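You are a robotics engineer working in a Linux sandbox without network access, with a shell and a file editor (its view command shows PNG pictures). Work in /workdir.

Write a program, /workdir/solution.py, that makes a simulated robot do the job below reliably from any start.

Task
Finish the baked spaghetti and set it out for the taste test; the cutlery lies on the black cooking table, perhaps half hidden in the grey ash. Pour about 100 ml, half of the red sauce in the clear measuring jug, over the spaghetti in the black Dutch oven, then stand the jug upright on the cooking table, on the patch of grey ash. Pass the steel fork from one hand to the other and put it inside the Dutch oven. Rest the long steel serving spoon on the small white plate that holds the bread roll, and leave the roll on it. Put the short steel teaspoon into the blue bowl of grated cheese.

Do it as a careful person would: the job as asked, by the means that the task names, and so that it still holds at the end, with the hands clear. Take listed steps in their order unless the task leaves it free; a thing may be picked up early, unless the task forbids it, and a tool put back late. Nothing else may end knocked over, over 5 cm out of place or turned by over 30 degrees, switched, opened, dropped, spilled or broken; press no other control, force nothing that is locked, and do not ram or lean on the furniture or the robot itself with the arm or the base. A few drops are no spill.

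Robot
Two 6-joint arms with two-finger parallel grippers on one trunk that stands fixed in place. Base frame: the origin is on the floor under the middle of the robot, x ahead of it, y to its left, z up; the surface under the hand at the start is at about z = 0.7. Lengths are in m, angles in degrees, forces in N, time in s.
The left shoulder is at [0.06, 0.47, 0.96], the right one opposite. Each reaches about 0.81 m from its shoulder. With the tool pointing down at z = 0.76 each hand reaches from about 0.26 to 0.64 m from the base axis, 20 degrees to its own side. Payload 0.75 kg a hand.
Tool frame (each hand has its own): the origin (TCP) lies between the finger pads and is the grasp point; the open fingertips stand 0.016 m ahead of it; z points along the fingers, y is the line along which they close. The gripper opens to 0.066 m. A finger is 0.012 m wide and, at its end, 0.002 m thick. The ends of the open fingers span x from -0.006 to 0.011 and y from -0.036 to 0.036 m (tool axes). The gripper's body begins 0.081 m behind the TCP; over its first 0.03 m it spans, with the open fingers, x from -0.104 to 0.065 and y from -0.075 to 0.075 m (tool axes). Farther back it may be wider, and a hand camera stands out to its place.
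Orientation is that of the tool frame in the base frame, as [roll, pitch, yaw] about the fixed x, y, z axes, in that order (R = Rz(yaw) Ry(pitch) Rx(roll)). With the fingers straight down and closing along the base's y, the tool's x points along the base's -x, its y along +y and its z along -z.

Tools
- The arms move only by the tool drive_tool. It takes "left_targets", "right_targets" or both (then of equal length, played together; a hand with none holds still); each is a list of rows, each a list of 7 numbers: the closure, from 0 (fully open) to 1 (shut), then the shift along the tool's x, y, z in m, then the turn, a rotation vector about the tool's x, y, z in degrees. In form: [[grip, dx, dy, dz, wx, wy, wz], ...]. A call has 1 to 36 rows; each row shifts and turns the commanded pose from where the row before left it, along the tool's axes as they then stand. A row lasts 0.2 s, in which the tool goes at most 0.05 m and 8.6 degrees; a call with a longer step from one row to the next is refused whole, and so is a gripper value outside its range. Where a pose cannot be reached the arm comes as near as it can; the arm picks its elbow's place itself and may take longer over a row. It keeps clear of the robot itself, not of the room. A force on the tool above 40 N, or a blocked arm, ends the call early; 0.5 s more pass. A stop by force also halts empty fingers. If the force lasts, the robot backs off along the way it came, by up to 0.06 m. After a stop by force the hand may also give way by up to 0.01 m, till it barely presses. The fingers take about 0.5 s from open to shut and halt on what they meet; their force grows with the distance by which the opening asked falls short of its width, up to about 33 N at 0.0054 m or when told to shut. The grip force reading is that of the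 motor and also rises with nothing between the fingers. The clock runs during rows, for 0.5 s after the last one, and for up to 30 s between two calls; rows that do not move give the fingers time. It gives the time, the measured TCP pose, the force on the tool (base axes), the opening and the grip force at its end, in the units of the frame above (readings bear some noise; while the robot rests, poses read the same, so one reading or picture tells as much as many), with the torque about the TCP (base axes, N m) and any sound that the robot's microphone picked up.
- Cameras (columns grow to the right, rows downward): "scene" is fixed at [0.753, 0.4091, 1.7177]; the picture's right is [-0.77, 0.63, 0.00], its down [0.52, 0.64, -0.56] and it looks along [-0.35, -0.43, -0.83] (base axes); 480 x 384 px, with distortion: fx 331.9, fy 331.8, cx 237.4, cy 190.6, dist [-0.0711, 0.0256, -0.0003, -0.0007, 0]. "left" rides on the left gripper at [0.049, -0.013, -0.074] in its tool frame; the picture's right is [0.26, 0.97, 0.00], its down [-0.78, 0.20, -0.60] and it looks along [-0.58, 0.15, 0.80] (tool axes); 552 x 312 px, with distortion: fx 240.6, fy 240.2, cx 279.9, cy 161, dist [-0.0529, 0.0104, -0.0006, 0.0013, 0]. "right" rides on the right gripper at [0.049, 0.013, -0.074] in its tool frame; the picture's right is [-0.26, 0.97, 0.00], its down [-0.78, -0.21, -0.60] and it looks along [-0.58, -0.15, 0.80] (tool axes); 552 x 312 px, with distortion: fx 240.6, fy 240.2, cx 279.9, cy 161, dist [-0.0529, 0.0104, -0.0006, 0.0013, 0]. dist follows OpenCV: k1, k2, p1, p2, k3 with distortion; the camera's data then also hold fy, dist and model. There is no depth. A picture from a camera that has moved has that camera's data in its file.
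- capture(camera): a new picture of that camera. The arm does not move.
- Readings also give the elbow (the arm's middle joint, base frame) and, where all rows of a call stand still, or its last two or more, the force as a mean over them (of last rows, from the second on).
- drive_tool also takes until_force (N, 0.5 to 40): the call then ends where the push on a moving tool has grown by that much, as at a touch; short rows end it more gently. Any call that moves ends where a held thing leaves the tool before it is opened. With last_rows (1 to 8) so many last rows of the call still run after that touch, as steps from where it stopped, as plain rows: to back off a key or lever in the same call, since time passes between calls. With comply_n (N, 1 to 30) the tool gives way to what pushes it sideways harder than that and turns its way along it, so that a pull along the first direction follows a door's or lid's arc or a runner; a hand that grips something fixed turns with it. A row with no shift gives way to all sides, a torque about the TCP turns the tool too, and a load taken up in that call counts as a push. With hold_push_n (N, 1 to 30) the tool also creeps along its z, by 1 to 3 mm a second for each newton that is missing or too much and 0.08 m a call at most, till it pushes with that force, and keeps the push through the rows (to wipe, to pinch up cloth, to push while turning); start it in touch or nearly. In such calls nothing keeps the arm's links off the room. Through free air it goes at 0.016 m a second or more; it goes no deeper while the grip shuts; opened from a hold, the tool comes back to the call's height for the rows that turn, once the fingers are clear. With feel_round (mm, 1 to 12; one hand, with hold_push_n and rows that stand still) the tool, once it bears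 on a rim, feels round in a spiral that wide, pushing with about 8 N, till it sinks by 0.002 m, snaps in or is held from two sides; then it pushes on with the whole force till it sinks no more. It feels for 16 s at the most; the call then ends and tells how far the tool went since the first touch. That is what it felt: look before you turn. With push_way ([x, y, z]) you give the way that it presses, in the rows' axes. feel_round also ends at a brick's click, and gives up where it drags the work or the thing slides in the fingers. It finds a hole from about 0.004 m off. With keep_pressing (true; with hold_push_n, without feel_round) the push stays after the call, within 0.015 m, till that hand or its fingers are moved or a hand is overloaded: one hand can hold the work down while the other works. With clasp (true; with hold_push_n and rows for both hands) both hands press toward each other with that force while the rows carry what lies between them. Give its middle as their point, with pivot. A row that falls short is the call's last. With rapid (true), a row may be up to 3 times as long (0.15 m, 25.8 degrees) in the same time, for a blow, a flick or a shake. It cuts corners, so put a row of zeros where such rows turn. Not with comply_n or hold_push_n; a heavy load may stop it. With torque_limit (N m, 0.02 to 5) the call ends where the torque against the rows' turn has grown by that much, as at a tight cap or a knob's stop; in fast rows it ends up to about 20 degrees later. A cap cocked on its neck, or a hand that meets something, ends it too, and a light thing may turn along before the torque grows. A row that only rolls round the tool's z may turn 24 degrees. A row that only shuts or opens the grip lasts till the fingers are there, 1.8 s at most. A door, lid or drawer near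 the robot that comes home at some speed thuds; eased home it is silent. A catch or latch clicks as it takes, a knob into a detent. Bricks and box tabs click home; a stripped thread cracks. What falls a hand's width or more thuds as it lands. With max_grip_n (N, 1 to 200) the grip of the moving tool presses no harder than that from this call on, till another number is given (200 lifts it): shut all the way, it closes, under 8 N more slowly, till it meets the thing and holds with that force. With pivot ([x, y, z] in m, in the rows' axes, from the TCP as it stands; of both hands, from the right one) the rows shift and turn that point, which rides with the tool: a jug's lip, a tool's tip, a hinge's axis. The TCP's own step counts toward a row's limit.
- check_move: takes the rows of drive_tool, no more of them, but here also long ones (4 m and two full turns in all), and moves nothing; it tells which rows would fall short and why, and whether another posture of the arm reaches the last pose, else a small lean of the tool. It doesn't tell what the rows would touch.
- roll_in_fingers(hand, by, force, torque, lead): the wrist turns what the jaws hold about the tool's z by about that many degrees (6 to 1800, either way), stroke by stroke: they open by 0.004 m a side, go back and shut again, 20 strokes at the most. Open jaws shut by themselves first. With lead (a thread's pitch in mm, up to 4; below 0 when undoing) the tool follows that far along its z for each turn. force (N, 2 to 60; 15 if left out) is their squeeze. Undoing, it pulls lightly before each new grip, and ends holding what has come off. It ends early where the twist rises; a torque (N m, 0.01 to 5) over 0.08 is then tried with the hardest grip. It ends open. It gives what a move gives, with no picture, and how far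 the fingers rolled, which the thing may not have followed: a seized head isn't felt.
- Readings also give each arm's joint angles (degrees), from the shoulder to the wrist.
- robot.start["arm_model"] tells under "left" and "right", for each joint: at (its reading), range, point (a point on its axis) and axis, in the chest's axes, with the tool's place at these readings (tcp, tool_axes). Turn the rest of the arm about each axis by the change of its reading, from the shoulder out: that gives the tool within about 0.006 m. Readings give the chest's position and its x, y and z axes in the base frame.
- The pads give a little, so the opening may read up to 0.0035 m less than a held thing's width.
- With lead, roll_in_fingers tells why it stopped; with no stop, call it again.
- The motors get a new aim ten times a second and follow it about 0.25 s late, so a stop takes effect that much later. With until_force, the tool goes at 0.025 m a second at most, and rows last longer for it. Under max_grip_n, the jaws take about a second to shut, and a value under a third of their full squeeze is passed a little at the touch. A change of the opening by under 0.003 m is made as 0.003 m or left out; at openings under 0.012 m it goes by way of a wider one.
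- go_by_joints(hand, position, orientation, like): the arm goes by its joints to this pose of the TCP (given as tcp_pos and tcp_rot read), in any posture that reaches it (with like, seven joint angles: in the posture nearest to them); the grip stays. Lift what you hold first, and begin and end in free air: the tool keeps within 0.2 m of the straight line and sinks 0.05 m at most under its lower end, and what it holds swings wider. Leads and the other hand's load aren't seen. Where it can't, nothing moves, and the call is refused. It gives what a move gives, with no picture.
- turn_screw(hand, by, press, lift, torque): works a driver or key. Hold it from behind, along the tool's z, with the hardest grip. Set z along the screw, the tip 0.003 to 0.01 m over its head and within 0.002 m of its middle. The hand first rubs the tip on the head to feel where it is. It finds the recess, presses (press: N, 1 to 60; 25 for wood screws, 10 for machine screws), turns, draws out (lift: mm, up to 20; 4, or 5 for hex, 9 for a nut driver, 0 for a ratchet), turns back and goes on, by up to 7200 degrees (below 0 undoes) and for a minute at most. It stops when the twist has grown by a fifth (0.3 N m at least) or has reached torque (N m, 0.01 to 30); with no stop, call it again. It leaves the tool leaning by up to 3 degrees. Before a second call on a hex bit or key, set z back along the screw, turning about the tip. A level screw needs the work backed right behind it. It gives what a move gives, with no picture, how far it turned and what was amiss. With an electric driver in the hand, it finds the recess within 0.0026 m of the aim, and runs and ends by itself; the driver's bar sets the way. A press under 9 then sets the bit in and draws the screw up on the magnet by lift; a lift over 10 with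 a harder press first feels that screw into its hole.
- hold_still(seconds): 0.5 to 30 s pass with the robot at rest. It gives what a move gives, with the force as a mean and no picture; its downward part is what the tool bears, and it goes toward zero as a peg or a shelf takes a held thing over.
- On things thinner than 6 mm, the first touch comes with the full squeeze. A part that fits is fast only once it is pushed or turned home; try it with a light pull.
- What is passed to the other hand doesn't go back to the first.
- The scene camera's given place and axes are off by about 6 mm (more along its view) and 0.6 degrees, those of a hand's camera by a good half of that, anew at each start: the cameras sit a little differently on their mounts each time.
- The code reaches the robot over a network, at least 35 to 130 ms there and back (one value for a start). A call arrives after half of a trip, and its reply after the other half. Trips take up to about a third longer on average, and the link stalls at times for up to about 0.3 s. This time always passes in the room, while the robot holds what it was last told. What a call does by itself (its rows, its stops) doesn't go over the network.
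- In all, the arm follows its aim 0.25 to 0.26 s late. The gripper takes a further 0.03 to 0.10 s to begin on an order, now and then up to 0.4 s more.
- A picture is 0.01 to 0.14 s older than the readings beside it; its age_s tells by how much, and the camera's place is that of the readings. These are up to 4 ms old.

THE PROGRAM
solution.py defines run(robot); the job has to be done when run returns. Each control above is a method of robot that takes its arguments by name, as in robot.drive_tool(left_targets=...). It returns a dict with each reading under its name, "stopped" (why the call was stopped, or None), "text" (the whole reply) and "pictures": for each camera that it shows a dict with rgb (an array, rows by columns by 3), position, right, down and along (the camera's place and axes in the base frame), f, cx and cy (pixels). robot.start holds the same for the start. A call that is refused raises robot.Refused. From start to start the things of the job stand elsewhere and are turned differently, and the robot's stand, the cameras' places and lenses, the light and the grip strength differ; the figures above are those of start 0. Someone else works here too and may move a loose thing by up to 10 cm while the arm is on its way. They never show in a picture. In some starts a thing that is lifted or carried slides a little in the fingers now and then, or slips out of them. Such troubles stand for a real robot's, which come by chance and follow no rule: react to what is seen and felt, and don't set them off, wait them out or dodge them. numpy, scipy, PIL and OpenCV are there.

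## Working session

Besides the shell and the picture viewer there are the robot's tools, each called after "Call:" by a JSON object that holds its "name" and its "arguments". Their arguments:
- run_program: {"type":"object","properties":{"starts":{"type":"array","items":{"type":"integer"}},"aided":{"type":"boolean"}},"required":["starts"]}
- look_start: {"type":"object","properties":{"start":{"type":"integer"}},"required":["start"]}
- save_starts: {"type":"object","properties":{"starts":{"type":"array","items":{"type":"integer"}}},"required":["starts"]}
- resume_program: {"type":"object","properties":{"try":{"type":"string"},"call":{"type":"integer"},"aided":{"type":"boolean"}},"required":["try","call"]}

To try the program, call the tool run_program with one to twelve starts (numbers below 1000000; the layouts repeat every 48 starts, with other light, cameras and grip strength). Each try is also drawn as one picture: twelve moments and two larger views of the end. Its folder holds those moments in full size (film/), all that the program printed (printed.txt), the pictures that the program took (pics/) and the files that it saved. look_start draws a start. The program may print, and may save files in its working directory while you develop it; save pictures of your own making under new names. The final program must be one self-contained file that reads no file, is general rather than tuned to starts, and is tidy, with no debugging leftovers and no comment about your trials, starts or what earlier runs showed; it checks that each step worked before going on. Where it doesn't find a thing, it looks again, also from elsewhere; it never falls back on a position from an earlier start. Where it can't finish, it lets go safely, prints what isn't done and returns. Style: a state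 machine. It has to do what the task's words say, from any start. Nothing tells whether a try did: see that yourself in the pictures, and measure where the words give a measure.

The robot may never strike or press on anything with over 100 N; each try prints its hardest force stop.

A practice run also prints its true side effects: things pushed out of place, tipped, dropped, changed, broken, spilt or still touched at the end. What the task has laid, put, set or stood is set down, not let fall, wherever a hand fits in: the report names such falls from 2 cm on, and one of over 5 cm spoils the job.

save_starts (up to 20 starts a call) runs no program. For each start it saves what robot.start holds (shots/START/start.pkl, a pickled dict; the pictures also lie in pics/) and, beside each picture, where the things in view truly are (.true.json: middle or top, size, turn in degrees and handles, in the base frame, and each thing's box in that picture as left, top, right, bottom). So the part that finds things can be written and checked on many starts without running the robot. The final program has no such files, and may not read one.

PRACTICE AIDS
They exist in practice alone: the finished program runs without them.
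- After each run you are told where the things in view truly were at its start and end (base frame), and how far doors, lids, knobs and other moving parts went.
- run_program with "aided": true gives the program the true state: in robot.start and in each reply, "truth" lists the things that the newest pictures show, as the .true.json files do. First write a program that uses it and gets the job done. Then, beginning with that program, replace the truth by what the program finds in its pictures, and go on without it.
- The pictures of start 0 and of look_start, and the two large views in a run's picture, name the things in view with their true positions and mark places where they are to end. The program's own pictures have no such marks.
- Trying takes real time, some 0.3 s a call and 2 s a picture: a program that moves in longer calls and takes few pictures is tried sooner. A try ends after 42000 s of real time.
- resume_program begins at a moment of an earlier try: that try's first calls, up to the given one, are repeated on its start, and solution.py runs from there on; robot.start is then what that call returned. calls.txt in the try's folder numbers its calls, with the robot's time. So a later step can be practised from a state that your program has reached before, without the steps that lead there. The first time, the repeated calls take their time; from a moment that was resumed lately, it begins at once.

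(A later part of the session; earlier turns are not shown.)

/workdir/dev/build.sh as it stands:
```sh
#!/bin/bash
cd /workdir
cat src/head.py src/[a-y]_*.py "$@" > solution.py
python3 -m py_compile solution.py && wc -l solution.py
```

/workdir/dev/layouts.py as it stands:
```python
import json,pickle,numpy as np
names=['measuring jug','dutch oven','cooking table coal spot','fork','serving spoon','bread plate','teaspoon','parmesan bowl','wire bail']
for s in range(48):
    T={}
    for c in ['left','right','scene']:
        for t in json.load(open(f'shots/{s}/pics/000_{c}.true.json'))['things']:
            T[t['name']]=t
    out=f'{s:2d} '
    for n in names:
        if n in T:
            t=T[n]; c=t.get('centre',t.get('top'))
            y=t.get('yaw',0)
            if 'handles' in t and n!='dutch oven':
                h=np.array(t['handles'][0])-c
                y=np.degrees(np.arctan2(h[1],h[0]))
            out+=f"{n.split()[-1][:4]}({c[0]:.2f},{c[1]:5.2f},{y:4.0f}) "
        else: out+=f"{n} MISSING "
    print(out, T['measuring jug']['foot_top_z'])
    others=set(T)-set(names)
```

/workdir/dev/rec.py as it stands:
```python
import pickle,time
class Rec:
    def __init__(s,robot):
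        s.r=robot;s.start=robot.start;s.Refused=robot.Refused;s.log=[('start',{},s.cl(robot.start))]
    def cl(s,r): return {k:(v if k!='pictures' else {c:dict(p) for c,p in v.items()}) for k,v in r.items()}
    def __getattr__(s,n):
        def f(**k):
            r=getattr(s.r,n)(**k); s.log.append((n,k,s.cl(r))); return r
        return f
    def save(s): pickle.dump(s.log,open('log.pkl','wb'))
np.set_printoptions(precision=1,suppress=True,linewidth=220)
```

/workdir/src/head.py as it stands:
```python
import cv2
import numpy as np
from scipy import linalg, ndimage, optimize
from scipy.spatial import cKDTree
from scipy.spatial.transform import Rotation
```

Call:
{"name": "run_program", "arguments": {"starts": [0,15,18], "aided": true}}

```text
start 0: the program ran to its end; ended at 108 s after 44 calls; force stops 0; side effects: none; picture: runs/007_start0/film.png
truly, at the start (base frame, m): measuring jug middle [0.263, -0.01, 0.772], turned -81.0 degrees; dutch oven middle [0.361, -0.349, 0.777], turned -74.0 degrees; cooking table coal spot top [0.4, 0.18, 0.7], turned -90.0 degrees; fork middle [0.284, 0.351, 0.711], turned -3.0 degrees; serving spoon middle [0.362, 0.163, 0.711], turned 14.0 degrees; bread plate middle [0.48, 0.0, 0.71], turned -90.0 degrees; teaspoon middle [0.28, 0.265, 0.707], turned 0.0 degrees; parmesan bowl middle [0.511, 0.356, 0.728], turned -50.0 degrees; cheesy meatball middle [0.332, -0.217, 0.799]; plain meatball middle [0.3, -0.227, 0.791]; cheesy meatball middle [0.276, -0.257, 0.801]; baked spaghetti serving middle [0.336, -0.24, 0.769]; baked spaghetti serving middle [0.394, -0.243, 0.767]; cheesy meatball middle [0.25, -0.279, 0.792]; baked spaghetti serving middle [0.288, -0.26, 0.768]; wire bail middle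 [0.453, -0.326, 0.835], turned to -0.0 degrees (shut 0.0, open 90.0)
truly, at the end (base frame, m): measuring jug middle [0.263, -0.01, 0.772], turned -81.0 degrees; dutch oven middle [0.361, -0.349, 0.777], turned -74.0 degrees; cooking table coal spot top [0.4, 0.18, 0.7], turned -90.0 degrees; fork middle [0.284, 0.351, 0.711], turned -3.0 degrees; serving spoon middle [0.362, 0.163, 0.711], turned 14.0 degrees; bread plate middle [0.48, 0.0, 0.71], turned -90.0 degrees; teaspoon middle [0.28, 0.265, 0.707], turned 0.0 degrees; parmesan bowl middle [0.511, 0.356, 0.728], turned -50.0 degrees; cheesy meatball middle [0.324, -0.46, 0.787]; cheesy meatball middle [0.241, -0.396, 0.786]; plain meatball middle [0.391, -0.468, 0.787]; baked spaghetti serving middle [0.325, -0.449, 0.766]; baked spaghetti serving middle [0.329, -0.381, 0.77]; wire bail middle [0.453, -0.326, 0.835], turned to -0.0 degrees (shut 0.0, open 90.0); baked spaghetti serving middle [0.259, -0.382, 0.768]; baked spaghetti serving middle [0.392, -0.385, 0.767]
truly, parts that move: wire bail turns from 0 (shut) to 90 (open) degrees: -0 at the start, -0 to -0 on the way, -0 at the end
[ 0.1  0.1  0.   0.  -0.1  0. ] clock: 0.8
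left_tcp_pos: [0.2988, 0.192, 1.1399]
left_tcp_rot: [179.6, -0.2, -179.9]
left_force: [-1.2, 2.8, -4.5]
left_ft_torque: [-0.32, -0.13, -0.08]
left_gripper_width: 0.066
left_grip_force: 0.0

[-0.3 -0.4  0.  -0.1 -0.   0. ] clock: 1.6
left_tcp_pos: [0.2988, 0.192, 1.14]
left_tcp_rot: [179.6, -0.2, -179.9]
left_force: [-1.2, 1.8, -3.1]
left_ft_torque: [-0.32, -0.14, -0.07]
left_gripper_width: 0.066
left_grip_force: 0.0
le
True True
left True [-0.4  0.3  0.1  0.5  0.1  0.1] [0. 0. 0. 0. 0. 0.] 3.6 0.7 0.3
left True [ 0.7  1.1 -3.2  0.2  0.2  0.3] [-4.6  7.4 -1.1  1.4  0.8  1.6] 8.8 0.9 0.4
left True [ -0.9  -1.  -10.9   0.6   1.4  -0.1] [-8.6  2.8 -6.3  0.6  2.1  0.6] 4.1 1.0 0.7
left True [ 0.9  0.1  2.2 -0.1 -0.4 -0.4] [-4.5  7.5 -5.6  2.   1.6  0.5] 8.8 0.7 0.5
left True [ 0.4 -0.2 -0.9 -0.2  0.2  0.1] [-8.9  8.6 -6.5  1.4  2.4  0.5] 4.3 0.6 0.6
left True [ 0.9 -0.8  0.3 -0.   0.2  0.1] [-4.1  4.9 -9.1  2.   1.7  0.3] 5.6 0.7 0.5
left True [ 0.8  0.4  0.8  0.4 -0.6  0.2] [-6.7  3.2 -5.   2.   1.4 -0.8] 4.2 0.5 0.6
left True [ 1.  -0.8 -1.3  0.2  0.3 -0. ] [-1.  10.8 -7.   2.3  1.   0.7] 6.4 0.7 0.8
right True [-1.4 -1.  -2.2 -0.5 -0.  -0.1] [ -5.9   2.1 -11.7  -3.7   1.9  -2.2] 7.5 0.8 0.4
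right True [-0.3  0.6 -0.3  0.3  0.3 -0.3] [-0.6  0.3 -2.   1.8 -0.5 -2.5] 4.2 0.7 0.6
right True [ 0.4  0.9  1.9 -0.1  0.  -0.1] [-7.2  1.5 -7.3 -2.8  2.1 -2. ] 6.0 0.8 0.6
right False [ 1.1  0.4 -6.1 -0.6  0.8  0.2] [-0.6  0.5 -0.3  0.1 -3.4 -2.4] 4.6 0.8 0.1
right False [-1.   1.6  2.9  0.5 -0.4  0.3] [-1.4  0.3 -4.3 -1.1  1.  -3.7] 3.7 0.5 0.4
[-0.1 -2.6  0.6] [-0.8 -0.1  0.5] [-0.8 -0.1  0.5]
[-1.6  0.2 -0.2] [ 0.6 -0.9 -0.8] [0.7 0.3 1.9]
[ 0.  -0.3  0.4] [ 0.  -0.3  0.4] [ 0.  -0.3  0.4]
[-0.   1.1 -0.4] [-1.2  0.9 -0.5] [ 0.3  1.3 -0.1]
[-1.5 -0.4 -1.3] [ 0.6  0.4 -0.7] [1.3 0.8 1. ]
[[0.08, 0.57, 0.27, 0.04, 0.2, 0.06], [0.07, 0.81, 0.36, 0.09, 0.14, 0.21]]

start 15: the program ran to its end; ended at 97 s after 42 calls; force stops 0; side effects: none; picture: runs/007_start15/film.png
truly, at the start (base frame, m): measuring jug middle [0.265, -0.03, 0.772], turned 180.0 degrees; dutch oven middle [0.412, -0.376, 0.777], turned -29.0 degrees; cooking table coal spot top [0.4, 0.18, 0.7], turned -90.0 degrees; fork middle [0.33, 0.386, 0.711], turned 0.0 degrees; serving spoon middle [0.36, 0.11, 0.711], turned 0.0 degrees; bread plate middle [0.48, 0.0, 0.71], turned -90.0 degrees; teaspoon middle [0.39, 0.226, 0.707], turned 98.0 degrees; parmesan bowl middle [0.498, 0.259, 0.728], turned -113.0 degrees; cheesy meatball middle [0.362, -0.495, 0.786]; cheesy meatball middle [0.466, -0.48, 0.787]; wire bail middle [0.46, -0.293, 0.835], turned to -0.0 degrees (shut 0.0, open 90.0); cheesy meatball middle [0.287, -0.372, 0.801]; baked spaghetti serving middle [0.413, -0.421, 0.77]; baked spaghetti serving middle [0.364, -0.472, 0.768]; cheesy meatball middle [0.284, -0.407, 0.792]; plain meatball middle [0.518, -0.438, 0.787]
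truly, at the end (base frame, m): measuring jug middle [0.265, -0.03, 0.772], turned 180.0 degrees; dutch oven middle [0.412, -0.376, 0.777], turned -29.0 degrees; cooking table coal spot top [0.4, 0.18, 0.7], turned -90.0 degrees; fork middle [0.33, 0.386, 0.711], turned 0.0 degrees; serving spoon middle [0.36, 0.11, 0.711], turned 0.0 degrees; bread plate middle [0.48, 0.0, 0.71], turned -90.0 degrees; teaspoon middle [0.39, 0.226, 0.707], turned 98.0 degrees; parmesan bowl middle [0.498, 0.259, 0.728], turned -113.0 degrees; cheesy meatball middle [0.362, -0.495, 0.786]; cheesy meatball middle [0.284, -0.407, 0.792]; cheesy meatball middle [0.287, -0.372, 0.801]; baked spaghetti serving middle [0.364, -0.472, 0.768]; cheesy meatball middle [0.466, -0.48, 0.787]; baked spaghetti serving middle [0.314, -0.423, 0.765]; baked spaghetti serving middle [0.413, -0.421, 0.77]; baked spaghetti serving middle [0.367, -0.377, 0.771]
truly, parts that move: wire bail turns from 0 (shut) to 90 (open) degrees: -0 at the start, -0 to -0 on the way, -0 at the end
[0.1 0.  0.  0.  0.  0. ] clock: 0.8
left_tcp_pos: [0.3027, 0.1841, 1.0881]
left_tcp_rot: [179.6, -0.4, -180.0]
left_force: [-0.4, 0.8, -0.9]
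left_ft_torque: [-0.27, -0.14, 0.0]
left_gripper_width: 0.0659
left_grip_force: 0.0

[-0.3  0.1  0.  -0.   0.1  0. ] clock: 1.5
left_tcp_pos: [0.3026, 0.1841, 1.0881]
left_tcp_rot: [179.6, -0.4, -180.0]
left_force: [-0.8, 1.6, -1.3]
left_ft_torque: [-0.3, -0.16, -0.08]
left_gripper_width: 0.0659
left_grip_force: 0.1
True True
left True [-0.9  0.2 -0.5  0.4  0.2  0.1] [0. 0. 0. 0. 0. 0.] 3.7 0.6 0.3
left True [-0.8 -0.4 -4.5  0.1  0.5 -0.1] [ -4.7  -1.8 -11.7   1.2   3.7  -1.4] 8.7 0.9 0.4
left True [ 0.2 -1.8 -9.6  0.1  1.4 -0.2] [-3.7 -5.2 -9.6 -2.1  1.8 -2.6] 3.8 0.6 0.6
left True [ 0.2  1.2  1.7 -0.  -0.3 -0.4] [-0.4 -4.7 -3.9 -0.5  0.9 -2.7] 9.0 0.8 0.4
left True [ 0.5 -0.8  0.6 -0.1  0.1  0.1] [-0.9 -1.9 -9.7 -0.9  2.7 -2.5] 4.5 0.5 0.5
left True [-0.4  0.9  1.3 -0.  -0.3 -0.1] [-0.4 -5.  -7.  -0.7  0.4 -2.2] 5.1 0.6 0.6
left True [-0.8  1.4  0.6 -0.1 -0.3 -0.1] [-2.9 -4.2 -0.1 -2.9  0.8 -1.9] 3.6 0.5 0.4
left True [-0.1 -1.8 -1.2 -0.2  0.   0. ] [-2.3 -1.8  0.7  0.5  2.1 -2.5] 5.7 0.6 0.5
right True [ 0.3 -0.6 -2.6 -0.7  0.2  0.1] [ 1.7  6.   0.6  0.1  2.2 -4.7] 6.9 0.7 0.4
right True [-0.1 -1.8  1.4 -0.2  0.4  0. ] [-1.3  2.5 -2.   3.8  3.7 -2.5] 5.9 0.6 0.3
right True [-3.5 -1.8 -2.2 -0.2  0.5  0.1] [-1.8  8.  -0.   1.6  1.2 -5.4] 5.7 0.7 0.3
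right False [ 2.1  1.5 -4.9 -0.1  0.2  0. ] [ 0.4  2.9 -7.2  4.1 -1.  -2. ] 4.2 0.7 0.1
right False [-2.8  0.   5.1  0.2 -0.7 -0.3] [ 4.2  6.4 -2.8  3.2 -1.2 -4.2] 4.3 0.7 0.2
[-1.1 -2.9  0.7] [ 0.1  1.3 -0.2] [0.6 1.1 0.3]
[0.8 0.  0.2] [0.8 0.  0.2] [0.8 0.  0.2]
[-0.4  0.1 -0.7] [-0.4  0.1 -0.7] [-0.4  0.1 -0.7]
[-0.1 -1.1 -0.1] [-0.3  0.6 -0. ] [-0.3  0.6 -0. ]
[ 0.1  0.2 -0.5] [ 0.2  0.1 -1.3] [ 0.3 -0.3  0.5]
[[-0.04, 0.53, 0.46, 0.02, 0.11, -0.06], [0.07, 0.71, 0.29, 0.15, 0.17, 0.11]]

start 18: the program ran to its end; ended at 99 s after 44 calls; force stops 0; side effects: none; picture: runs/007_start18/film.png
truly, at the start (base frame, m): measuring jug middle [0.315, -0.03, 0.772], turned 180.0 degrees; dutch oven middle [0.429, -0.272, 0.777], turned 1.0 degrees; cooking table coal spot top [0.45, 0.18, 0.7], turned -90.0 degrees; fork middle [0.376, 0.368, 0.711], turned -18.0 degrees; serving spoon middle [0.41, 0.11, 0.711], turned 0.0 degrees; bread plate middle [0.53, 0.0, 0.71], turned -90.0 degrees; teaspoon middle [0.34, 0.238, 0.707], turned 60.0 degrees; parmesan bowl middle [0.472, 0.215, 0.728], turned -81.0 degrees; wire bail middle [0.429, -0.177, 0.835], turned to -0.0 degrees (shut 0.0, open 90.0); baked spaghetti serving middle [0.372, -0.176, 0.769]; cheesy meatball middle [0.294, -0.268, 0.799]; baked spaghetti serving middle [0.334, -0.214, 0.767]; baked spaghetti serving middle [0.424, -0.163, 0.768]; cheesy meatball middle [0.483, -0.157, 0.79]; baked spaghetti serving middle [0.406, -0.234, 0.77]; baked spaghetti serving middle [0.317, -0.269, 0.769]
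truly, at the end (base frame, m): measuring jug middle [0.315, -0.03, 0.772], turned 180.0 degrees; dutch oven middle [0.429, -0.272, 0.777], turned 1.0 degrees; cooking table coal spot top [0.45, 0.18, 0.7], turned -90.0 degrees; fork middle [0.376, 0.368, 0.711], turned -18.0 degrees; serving spoon middle [0.41, 0.11, 0.711], turned 0.0 degrees; bread plate middle [0.53, 0.0, 0.71], turned -90.0 degrees; teaspoon middle [0.34, 0.238, 0.707], turned 60.0 degrees; parmesan bowl middle [0.472, 0.215, 0.728], turned -81.0 degrees; cheesy meatball middle [0.445, -0.4, 0.786]; cheesy meatball middle [0.333, -0.362, 0.792]; baked spaghetti serving middle [0.435, -0.379, 0.768]; cheesy meatball middle [0.319, -0.331, 0.801]; cheesy meatball middle [0.528, -0.336, 0.787]; baked spaghetti serving middle [0.452, -0.31, 0.77]; baked spaghetti serving middle [0.367, -0.362, 0.765]; baked spaghetti serving middle [0.391, -0.295, 0.771]
truly, parts that move: wire bail turns from 0 (shut) to 90 (open) degrees: -0 at the start, -0 to -0 on the way, -0 at the end
[-0.1  0.   0.   0.   0.   0. ] clock: 0.8
left_tcp_pos: [0.2904, 0.2034, 1.1036]
left_tcp_rot: [179.5, -0.3, -180.0]
left_force: [-1.6, 2.0, -4.8]
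left_ft_torque: [-0.2, -0.34, 0.03]
left_gripper_width: 0.0661
left_grip_force: 0.1

[-0.1 -0.3  0.2 -0.1  0.1  0. ] clock: 1.6
left_tcp_pos: [0.2904, 0.2034, 1.1037]
left_tcp_rot: [179.5, -0.3, -180.0]
left_force: [-2.2, 2.2, -4.0]
left_ft_torque: [-0.2, -0.35, 0.03]
left_gripper_width: 0.0661
left_grip_force: 0.0

True True
left True [-1.9  0.5  0.1  0.5  0.2  0. ] [0. 0. 0. 0. 0. 0.] 3.6 0.6 0.2
left True [ 0.   0.4 -5.1  0.2  0.5  0.2] [ -6.6   0.3 -18.2   0.4   4.4  -0.9] 7.9 0.9 0.4
left True [-1.1 -0.9 -4.9  0.2  0.7 -0.2] [ -4.6  -5.8 -10.6  -1.3   1.   -2.4] 3.7 0.6 0.6
left True [ 0.9  1.  -0.4  0.2 -0.2 -0.4] [ 2.3 -1.9 -5.6 -0.   0.3 -2. ] 8.7 0.8 0.5
left True [-0.2 -0.6  1.  -0.2  0.2  0.2] [-1.7  0.9 -9.7 -0.1  1.8 -1.6] 4.5 0.5 0.5
left True [ 1.1  0.9  1.4 -0.2 -0.2  0.1] [ 1.8 -5.  -5.5 -0.8 -0.9 -1. ] 5.7 0.7 0.5
left True [-0.4  1.3 -0.6  0.2 -0.5  0.2] [ 0.8 -4.7 -3.  -1.9  0.1 -0.7] 2.6 0.5 0.4
left True [ 0.8 -1.1 -0.2  0.1 -0.1 -0.1] [ 0.9 -1.9  0.2 -0.6  0.6 -1.3] 3.7 0.6 0.5
right True [ 1.6 -1.7 -4.8 -0.8 -0.1 -0.1] [ 4.2 -1.1  9.2  2.   3.8 -2.7] 4.5 0.5 0.7
right True [-1.1 -0.2 -0.5 -0.2  0.3  0.1] [-1.2 -9.  -2.7  0.3  3.6 -3.1] 4.8 0.8 0.6
right False [-1.  -0.7 -6.9 -0.4  0.7 -0.2] [-3.1 -2.   1.2  1.3  3.7 -4.2] 5.8 0.7 0.5
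right False [-1.4  0.4 -0.3  0.1  0.2  0.2] [-1.  -7.1 -9.1  1.8  2.1 -2.5] 4.3 0.9 0.2
right False [-1.3  0.7  3.   0.1 -0.1 -0. ] [-4.4  2.3 -3.9  3.4  2.1 -3. ] 3.6 0.6 0.5
[-0.7 -1.   2.4] [ 0.1 -2.4 -1.4] [ 0.1  0.1 -0.4]
[-1.3 -0.5 -0.7] [ 1.3 -0.7 -0. ] [ 0.5 -0.2  0.4]
[-0.2  0.1  0.5] [-0.2  0.1  0.5] [-0.2  0.1  0.5]
[-0.4 -0.1 -1.5] [-0.3  0.1 -0.9] [-0.3  0.1 -0.9]
[ 0.  -0.3  1.4] [ 0.3 -0.  -1.6] [-0.6  0.2 -1.5]
[[-0.04, 0.99, 0.36, -0.01, 0.22, 0.0], [0.16, 0.87, 0.52, 0.14, 0.23, 0.1]]
```

```bash
cd /workdir && python3 dev/layouts.py | cut -c1-210; sed -i 's/print(difference(T,a.read)\*\[1e3,1e3,1e3,57,57,57\],a.reply\[.text.\]\[:200\])/pass/; s/print(a.name,ok,e\*.*;earlier.append/print(a.name[0],ok,end=" ");earlier.append/; /for d in (\[0,0,-.03/,$d' dev/exp2.py && dev/build.sh dev/rec.py dev/exp2.py && tail -5 solution.py
```

```text
 0 jug(0.26,-0.01, -81) oven(0.36,-0.35, -74) spot(0.40, 0.18, -90) fork(0.28, 0.35, 176) spoo(0.36, 0.16,-166) plat(0.48, 0.00, -90) teas(0.28, 0.27, 180) bowl(0.51, 0.36, -50) bail(0.45,-0.33,  13)  [0.7, 0.8
 1 jug(0.32,-0.03, 180) oven(0.45,-0.32, -13) spot(0.45, 0.18, -90) fork(0.33, 0.36, 163) spoo(0.48, 0.12,   0) plat(0.53, 0.00, -90) teas(0.31, 0.20,  -3) bowl(0.58, 0.23, -89) bail(0.48,-0.23,  73)  [0.7, 0.8
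 2 jug(0.33,-0.05,-174) oven(0.40,-0.33,   4) spot(0.45, 0.18, -90) fork(0.36, 0.33, 180) spoo(0.41, 0.11, 180) plat(0.53, 0.00, -90) teas(0.35, 0.25,   6) bowl(0.55, 0.26,  30) bail(0.40,-0.24,  91)  [0.7, 0.8
 3 jug(0.32,-0.03, 180) oven(0.45,-0.33, 165) spot(0.45, 0.18, -90) fork(0.42, 0.31, -96) spoo(0.41, 0.11, 180) plat(0.53, 0.00, -90) teas(0.30, 0.24,-150) bowl(0.53, 0.30, -92) wire bail MISSING  [0.7, 0.845]
 4 jug(0.36,-0.03, 180) oven(0.50,-0.30,  13) spot(0.50, 0.18, -90) fork(0.40, 0.33,-176) spoo(0.42, 0.14, 177) plat(0.58, 0.00, -90) teas(0.39, 0.23, 180) bowl(0.58, 0.33, -60) bail(0.48,-0.21, 100)  [0.7, 0.8
 5 jug(0.32,-0.03, 180) oven(0.45,-0.40, -85) spot(0.45, 0.18, -90) fork(0.36, 0.33, 180) spoo(0.41, 0.11, 180) plat(0.53, 0.00, -90) teas(0.32, 0.26, 156) bowl(0.58, 0.35, 176) wire bail MISSING  [0.7, 0.845]
 6 jug(0.38,-0.02,-174) oven(0.49,-0.39,   8) spot(0.50, 0.18, -90) fork(0.41, 0.33, 180) spoo(0.46, 0.11, 180) plat(0.58, 0.00, -90) teas(0.46, 0.27, -15) bowl(0.62, 0.28,-154) bail(0.48,-0.30,  95)  [0.7, 0.8
 7 jug(0.32,-0.03, 180) oven(0.41,-0.36, -13) spot(0.45, 0.18, -90) fork(0.33, 0.21,   0) spoo(0.41, 0.11, 180) plat(0.53, 0.00, -90) teas(0.39, 0.31, 129) bowl(0.53, 0.29,  88) bail(0.44,-0.27,  75)  [0.7, 0.8
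 8 jug(0.38,-0.01, -79) oven(0.50,-0.37,  -4) spot(0.50, 0.13, -90) fork(0.42, 0.33,-165) spoo(0.43, 0.14,  -3) plat(0.58,-0.05, -90) teas(0.39, 0.24, 171) bowl(0.60, 0.32, 176) bail(0.51,-0.28,  82)  [0.7, 0.8
 9 jug(0.38,-0.05,-176) oven(0.46,-0.39,-179) spot(0.50, 0.13, -90) fork(0.43, 0.30,-170) spoo(0.46, 0.06, 180) plat(0.58,-0.05, -90) teas(0.40, 0.14,-168) bowl(0.63, 0.30, -77) wire bail MISSING  [0.7, 0.845]
10 jug(0.37, 0.04, 179) oven(0.50,-0.24,   4) spot(0.50, 0.23, -90) fork(0.37, 0.40, 138) spoo(0.46, 0.16, 180) plat(0.58, 0.05, -90) teas(0.38, 0.26, -15) bowl(0.57, 0.38, -27) bail(0.50,-0.14,  91)  [0.7, 0.8
11 jug(0.32,-0.03, 180) oven(0.42,-0.34,  20) spot(0.45, 0.18, -90) fork(0.36, 0.35,  19) spoo(0.44, 0.15,  -8) plat(0.53, 0.00, -90) teas(0.42, 0.27,-177) bowl(0.59, 0.35, 148) bail(0.39,-0.24, 107)  [0.7, 0.8
12 jug(0.36,-0.03, 180) oven(0.50,-0.31, -95) spot(0.50, 0.18, -90) fork(0.50, 0.31, -98) spoo(0.46, 0.11, 180) plat(0.58, 0.00, -90) teas(0.41, 0.22, 131) bowl(0.60, 0.26,   2) wire bail MISSING  [0.7, 0.845]
13 jug(0.28,-0.00,  79) oven(0.39,-0.32, -83) spot(0.40, 0.18, -90) fork(0.31, 0.34,  17) spoo(0.32, 0.16,   5) plat(0.48, 0.00, -90) teas(0.27, 0.25,-165) bowl(0.54, 0.24,-113) wire bail MISSING  [0.7, 0.845]
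14 jug(0.33,-0.03, -27) oven(0.44,-0.40,-179) spot(0.45, 0.18, -90) fork(0.33, 0.33,  10) spoo(0.40, 0.17,   8) plat(0.53, 0.00, -90) teas(0.33, 0.27, 180) bowl(0.53, 0.35, 157) wire bail MISSING  [0.7, 0.845]
15 jug(0.27,-0.03, 180) oven(0.41,-0.38, -29) spot(0.40, 0.18, -90) fork(0.33, 0.39, 180) spoo(0.36, 0.11, 180) plat(0.48, 0.00, -90) teas(0.39, 0.23, -81) bowl(0.50, 0.26,-113) bail(0.46,-0.29,  59)  [0.7, 0.8
16 jug(0.34,-0.06,   5) oven(0.41,-0.35,   2) spot(0.45, 0.18, -90) fork(0.33, 0.36,-158) spoo(0.38, 0.14, 174) plat(0.53, 0.00, -90) teas(0.33, 0.27, 180) bowl(0.57, 0.29,  33) bail(0.41,-0.26,  89)  [0.7, 0.8
17 jug(0.27,-0.03,-148) oven(0.38,-0.38,  91) spot(0.40, 0.18, -90) fork(0.40, 0.31, -86) spoo(0.46, 0.16,-175) plat(0.48, 0.00, -90) teas(0.25, 0.29,  66) bowl(0.51, 0.31,  -2) bail(0.28,-0.38, 178)  [0.7, 0.8
18 jug(0.32,-0.03, 180) oven(0.43,-0.27,   1) spot(0.45, 0.18, -90) fork(0.38, 0.37, 161) spoo(0.41, 0.11, 180) plat(0.53, 0.00, -90) teas(0.34, 0.24,-120) bowl(0.47, 0.21, -81) bail(0.43,-0.18,  88)  [0.7, 0.8
19 jug(0.34, 0.04,   6) oven(0.43,-0.29,  94) spot(0.45, 0.23, -90) fork(0.35, 0.43, -15) spoo(0.44, 0.21, -17) plat(0.53, 0.05, -90) teas(0.40, 0.33, 180) bowl(0.57, 0.36,-112) bail(0.33,-0.29,-179)  [0.7, 0.8
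20 jug(0.32, 0.02, 180) oven(0.43,-0.26,   4) spot(0.45, 0.23, -90) fork(0.34, 0.43, 172) spoo(0.41, 0.16, 180) plat(0.53, 0.05, -90) teas(0.39, 0.28,-108) bowl(0.58, 0.31,-138) bail(0.42,-0.17,  91)  [0.7, 0.8
21 jug(0.32, 0.02, 180) oven(0.44,-0.27,   5) spot(0.45, 0.23, -90) fork(0.37, 0.40, -28) spoo(0.41, 0.16, 180) plat(0.53, 0.05, -90) teas(0.41, 0.28,  24) bowl(0.56, 0.33, -18) bail(0.44,-0.18,  93)  [0.7, 0.8
22 jug(0.33, 0.01,-166) oven(0.47,-0.35,  37) spot(0.45, 0.18, -90) fork(0.38, 0.35, -30) spoo(0.40, 0.14,   5) plat(0.53, 0.00, -90) teas(0.34, 0.22, 177) bowl(0.56, 0.36,  82) bail(0.41,-0.27, 124)  [0.7, 0.8
23 jug(0.36,-0.08, 180) oven(0.52,-0.35,  94) spot(0.50, 0.13, -90) fork(0.37, 0.25,  59) spoo(0.46, 0.06, 180) plat(0.58,-0.05, -90) teas(0.42, 0.12,-177) bowl(0.62, 0.23,   8) bail(0.42,-0.36,-179)  [0.7, 0.8
24 jug(0.32,-0.08, 180) oven(0.42,-0.42,-107) spot(0.45, 0.13, -90) fork(0.36, 0.28, 180) spoo(0.41, 0.06, 180) plat(0.53,-0.05, -90) teas(0.39, 0.18, -62) bowl(0.57, 0.25, -68) wire bail MISSING  [0.7, 0.845]
25 jug(0.32,-0.08, 180) oven(0.38,-0.40, -96) spot(0.45, 0.13, -90) fork(0.37, 0.28,-176) spoo(0.41, 0.06, 180) plat(0.53,-0.05, -90) teas(0.34, 0.18,-165) bowl(0.57, 0.22, -56) wire bail MISSING  [0.7, 0.845]
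26 jug(0.36,-0.03, 180) oven(0.49,-0.36, 179) spot(0.50, 0.18, -90) fork(0.40, 0.36, 156) spoo(0.46, 0.11, 180) plat(0.58, 0.00, -90) teas(0.41, 0.21, 165) bowl(0.60, 0.28,  51) wire bail MISSING  [0.7, 0.845]
27 jug(0.34, 0.06,-179) oven(0.41,-0.27,-162) spot(0.45, 0.23, -90) fork(0.38, 0.41, -30) spoo(0.42, 0.23,   6) plat(0.53, 0.05, -90) teas(0.33, 0.32, 180) bowl(0.58, 0.40, 138) wire bail MISSING  [0.7, 0.845]
28 jug(0.36,-0.08, 180) oven(0.47,-0.45, -17) spot(0.50, 0.13, -90) fork(0.34, 0.27,  80) spoo(0.57, 0.09,   5) plat(0.58,-0.05, -90) teas(0.46, 0.20,  28) bowl(0.64, 0.30, -53) bail(0.50,-0.36,  70)  [0.7, 0.8
29 jug(0.32, 0.02, 180) oven(0.38,-0.30, -89) spot(0.45, 0.23, -90) fork(0.37, 0.41, -33) spoo(0.41, 0.16, 180) plat(0.53, 0.05, -90) teas(0.31, 0.28, -12) bowl(0.57, 0.28, -10) wire bail MISSING  [0.7, 0.845]
30 jug(0.32,-0.00,  -1) oven(0.45,-0.31, -12) spot(0.45, 0.18, -90) fork(0.34, 0.38,   4) spoo(0.41, 0.11, 180) plat(0.53, 0.00, -90) teas(0.40, 0.23,-122) bowl(0.53, 0.33,   8) bail(0.47,-0.21,  75)  [0.7, 0.8
31 jug(0.39,-0.01,   9) oven(0.51,-0.35,-128) spot(0.50, 0.18, -90) fork(0.43, 0.35,  -8) spoo(0.46, 0.11, 180) plat(0.58, 0.00, -90) teas(0.37, 0.24, -49) bowl(0.65, 0.27,  66) wire bail MISSING  [0.7, 0.845]
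32 jug(0.37,-0.04, -91) oven(0.40,-0.38, -78) spot(0.45, 0.18, -90) fork(0.44, 0.37, 178) spoo(0.41, 0.11, 180) plat(0.53, 0.00, -90) teas(0.39, 0.24,  37) bowl(0.57, 0.27,  33) wire bail MISSING  [0.7, 0.845]
33 jug(0.37, 0.01, 103) oven(0.49,-0.37, -84) spot(0.50, 0.18, -90) fork(0.40, 0.39,   8) spoo(0.45, 0.17, 171) plat(0.58, 0.00, -90) teas(0.38, 0.27, 180) bowl(0.63, 0.36, -85) wire bail MISSING  [0.7, 0.845]
34 jug(0.32, 0.02, 180) oven(0.43,-0.29,  17) spot(0.45, 0.23, -90) fork(0.36, 0.42,-172) spoo(0.41, 0.16, 180) plat(0.53, 0.05, -90) teas(0.41, 0.27,-145) bowl(0.57, 0.39,-146) bail(0.40,-0.20, 104)  [0.7, 0.8
35 jug(0.32,-0.03, 180) oven(0.46,-0.34,  71) spot(0.45, 0.18, -90) fork(0.32, 0.35,-176) spoo(0.49, 0.14,   5) plat(0.53, 0.00, -90) teas(0.39, 0.23,-165) bowl(0.57, 0.30, -56) bail(0.37,-0.30, 158)  [0.7, 0.8
36 jug(0.39, 0.02,  12) oven(0.47,-0.27, 177) spot(0.50, 0.23, -90) fork(0.39, 0.38,   2) spoo(0.44, 0.22,   2) plat(0.58, 0.05, -90) teas(0.45, 0.33, 177) bowl(0.61, 0.36,-173) wire bail MISSING  [0.7, 0.845]
37 jug(0.32,-0.03, 180) oven(0.46,-0.28,-178) spot(0.45, 0.18, -90) fork(0.35, 0.34, 167) spoo(0.41, 0.11, 180) plat(0.53, 0.00, -90) teas(0.31, 0.21, 159) bowl(0.57, 0.27, -40) wire bail MISSING  [0.7, 0.845]
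38 jug(0.32,-0.03, 180) oven(0.45,-0.28, -90) spot(0.45, 0.18, -90) fork(0.38, 0.36, -22) spoo(0.41, 0.11, 180) plat(0.53, 0.00, -90) teas(0.41, 0.21, -35) bowl(0.57, 0.24, 179) wire bail MISSING  [0.7, 0.845]
39 jug(0.36,-0.03, 180) oven(0.52,-0.33,  88) spot(0.50, 0.18, -90) fork(0.39, 0.32, 176) spoo(0.46, 0.11, 180) plat(0.58, 0.00, -90) teas(0.36, 0.23, 165) bowl(0.60, 0.21,  99) bail(0.43,-0.32, 175)  [0.7, 0.8
40 jug(0.34,-0.00,  -6) oven(0.39,-0.32,  80) spot(0.45, 0.18, -90) fork(0.45, 0.39,   8) spoo(0.41, 0.11, 180) plat(0.53, 0.00, -90) teas(0.40, 0.23, 159) bowl(0.56, 0.26,-167) bail(0.30,-0.30, 167)  [0.7, 0.8
41 jug(0.35,-0.01,  87) oven(0.44,-0.39,  23) spot(0.45, 0.18, -90) fork(0.35, 0.34,-174) spoo(0.39, 0.14,   5) plat(0.53, 0.00, -90) teas(0.40, 0.26, -21) bowl(0.57, 0.33,  83) bail(0.40,-0.30, 110)  [0.7, 0.8
42 jug(0.39,-0.01,-163) oven(0.52,-0.34,  84) spot(0.50, 0.18, -90) fork(0.43, 0.32,  -8) spoo(0.49, 0.18,  -5) plat(0.58, 0.00, -90) teas(0.38, 0.27, 180) bowl(0.64, 0.32,-127) bail(0.42,-0.33, 172)  [0.7, 0.8
43 jug(0.33,-0.02,-163) oven(0.42,-0.34, 168) spot(0.45, 0.18, -90) fork(0.32, 0.35,-156) spoo(0.41, 0.11, 180) plat(0.53, 0.00, -90) teas(0.34, 0.23, 150) bowl(0.52, 0.27,-130) wire bail MISSING  [0.7, 0.845]
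44 jug(0.34, 0.02,   3) oven(0.47,-0.35, 146) spot(0.45, 0.18, -90) fork(0.36, 0.33, 180) spoo(0.40, 0.15,-177) plat(0.53, 0.00, -90) teas(0.33, 0.29,   0) bowl(0.59, 0.36,  -9) wire bail MISSING  [0.7, 0.845]
45 jug(0.32, 0.02, 180) oven(0.44,-0.26,-165) spot(0.45, 0.23, -90) fork(0.45, 0.42,  -8) spoo(0.41, 0.16, 180) plat(0.53, 0.05, -90) teas(0.41, 0.30, 122) bowl(0.53, 0.27, 109) wire bail MISSING  [0.7, 0.845]
46 jug(0.36, 0.02, 180) oven(0.49,-0.26, -83) spot(0.50, 0.23, -90) fork(0.41, 0.42,   4) spoo(0.41, 0.22, -12) plat(0.58, 0.05, -90) teas(0.38, 0.32, 180) bowl(0.62, 0.37, -46) wire bail MISSING  [0.7, 0.845]
47 jug(0.32,-0.03, 180) oven(0.46,-0.35,  12) spot(0.45, 0.18, -90) fork(0.32, 0.36,   0) spoo(0.41, 0.11, 180) plat(0.53, 0.00, -90) teas(0.36, 0.24, 150) bowl(0.59, 0.24, 174) bail(0.44,-0.25,  98)  [0.7, 0.8
759 solution.py
    for i in range(2): look(L,jug,.3,(0,15,30),E)
    go(L,park(L))
    for i in range(3): look(R,jug,.3,(0,15,30,45),E)
    c=np.array(T['dutch oven']['centre'])*[1,1,0];E=[]
    for i in range(2): look(R,c+heading(np.arange(0,360,15))*.15+UP*.85,.33,(0,15,30),E)
```

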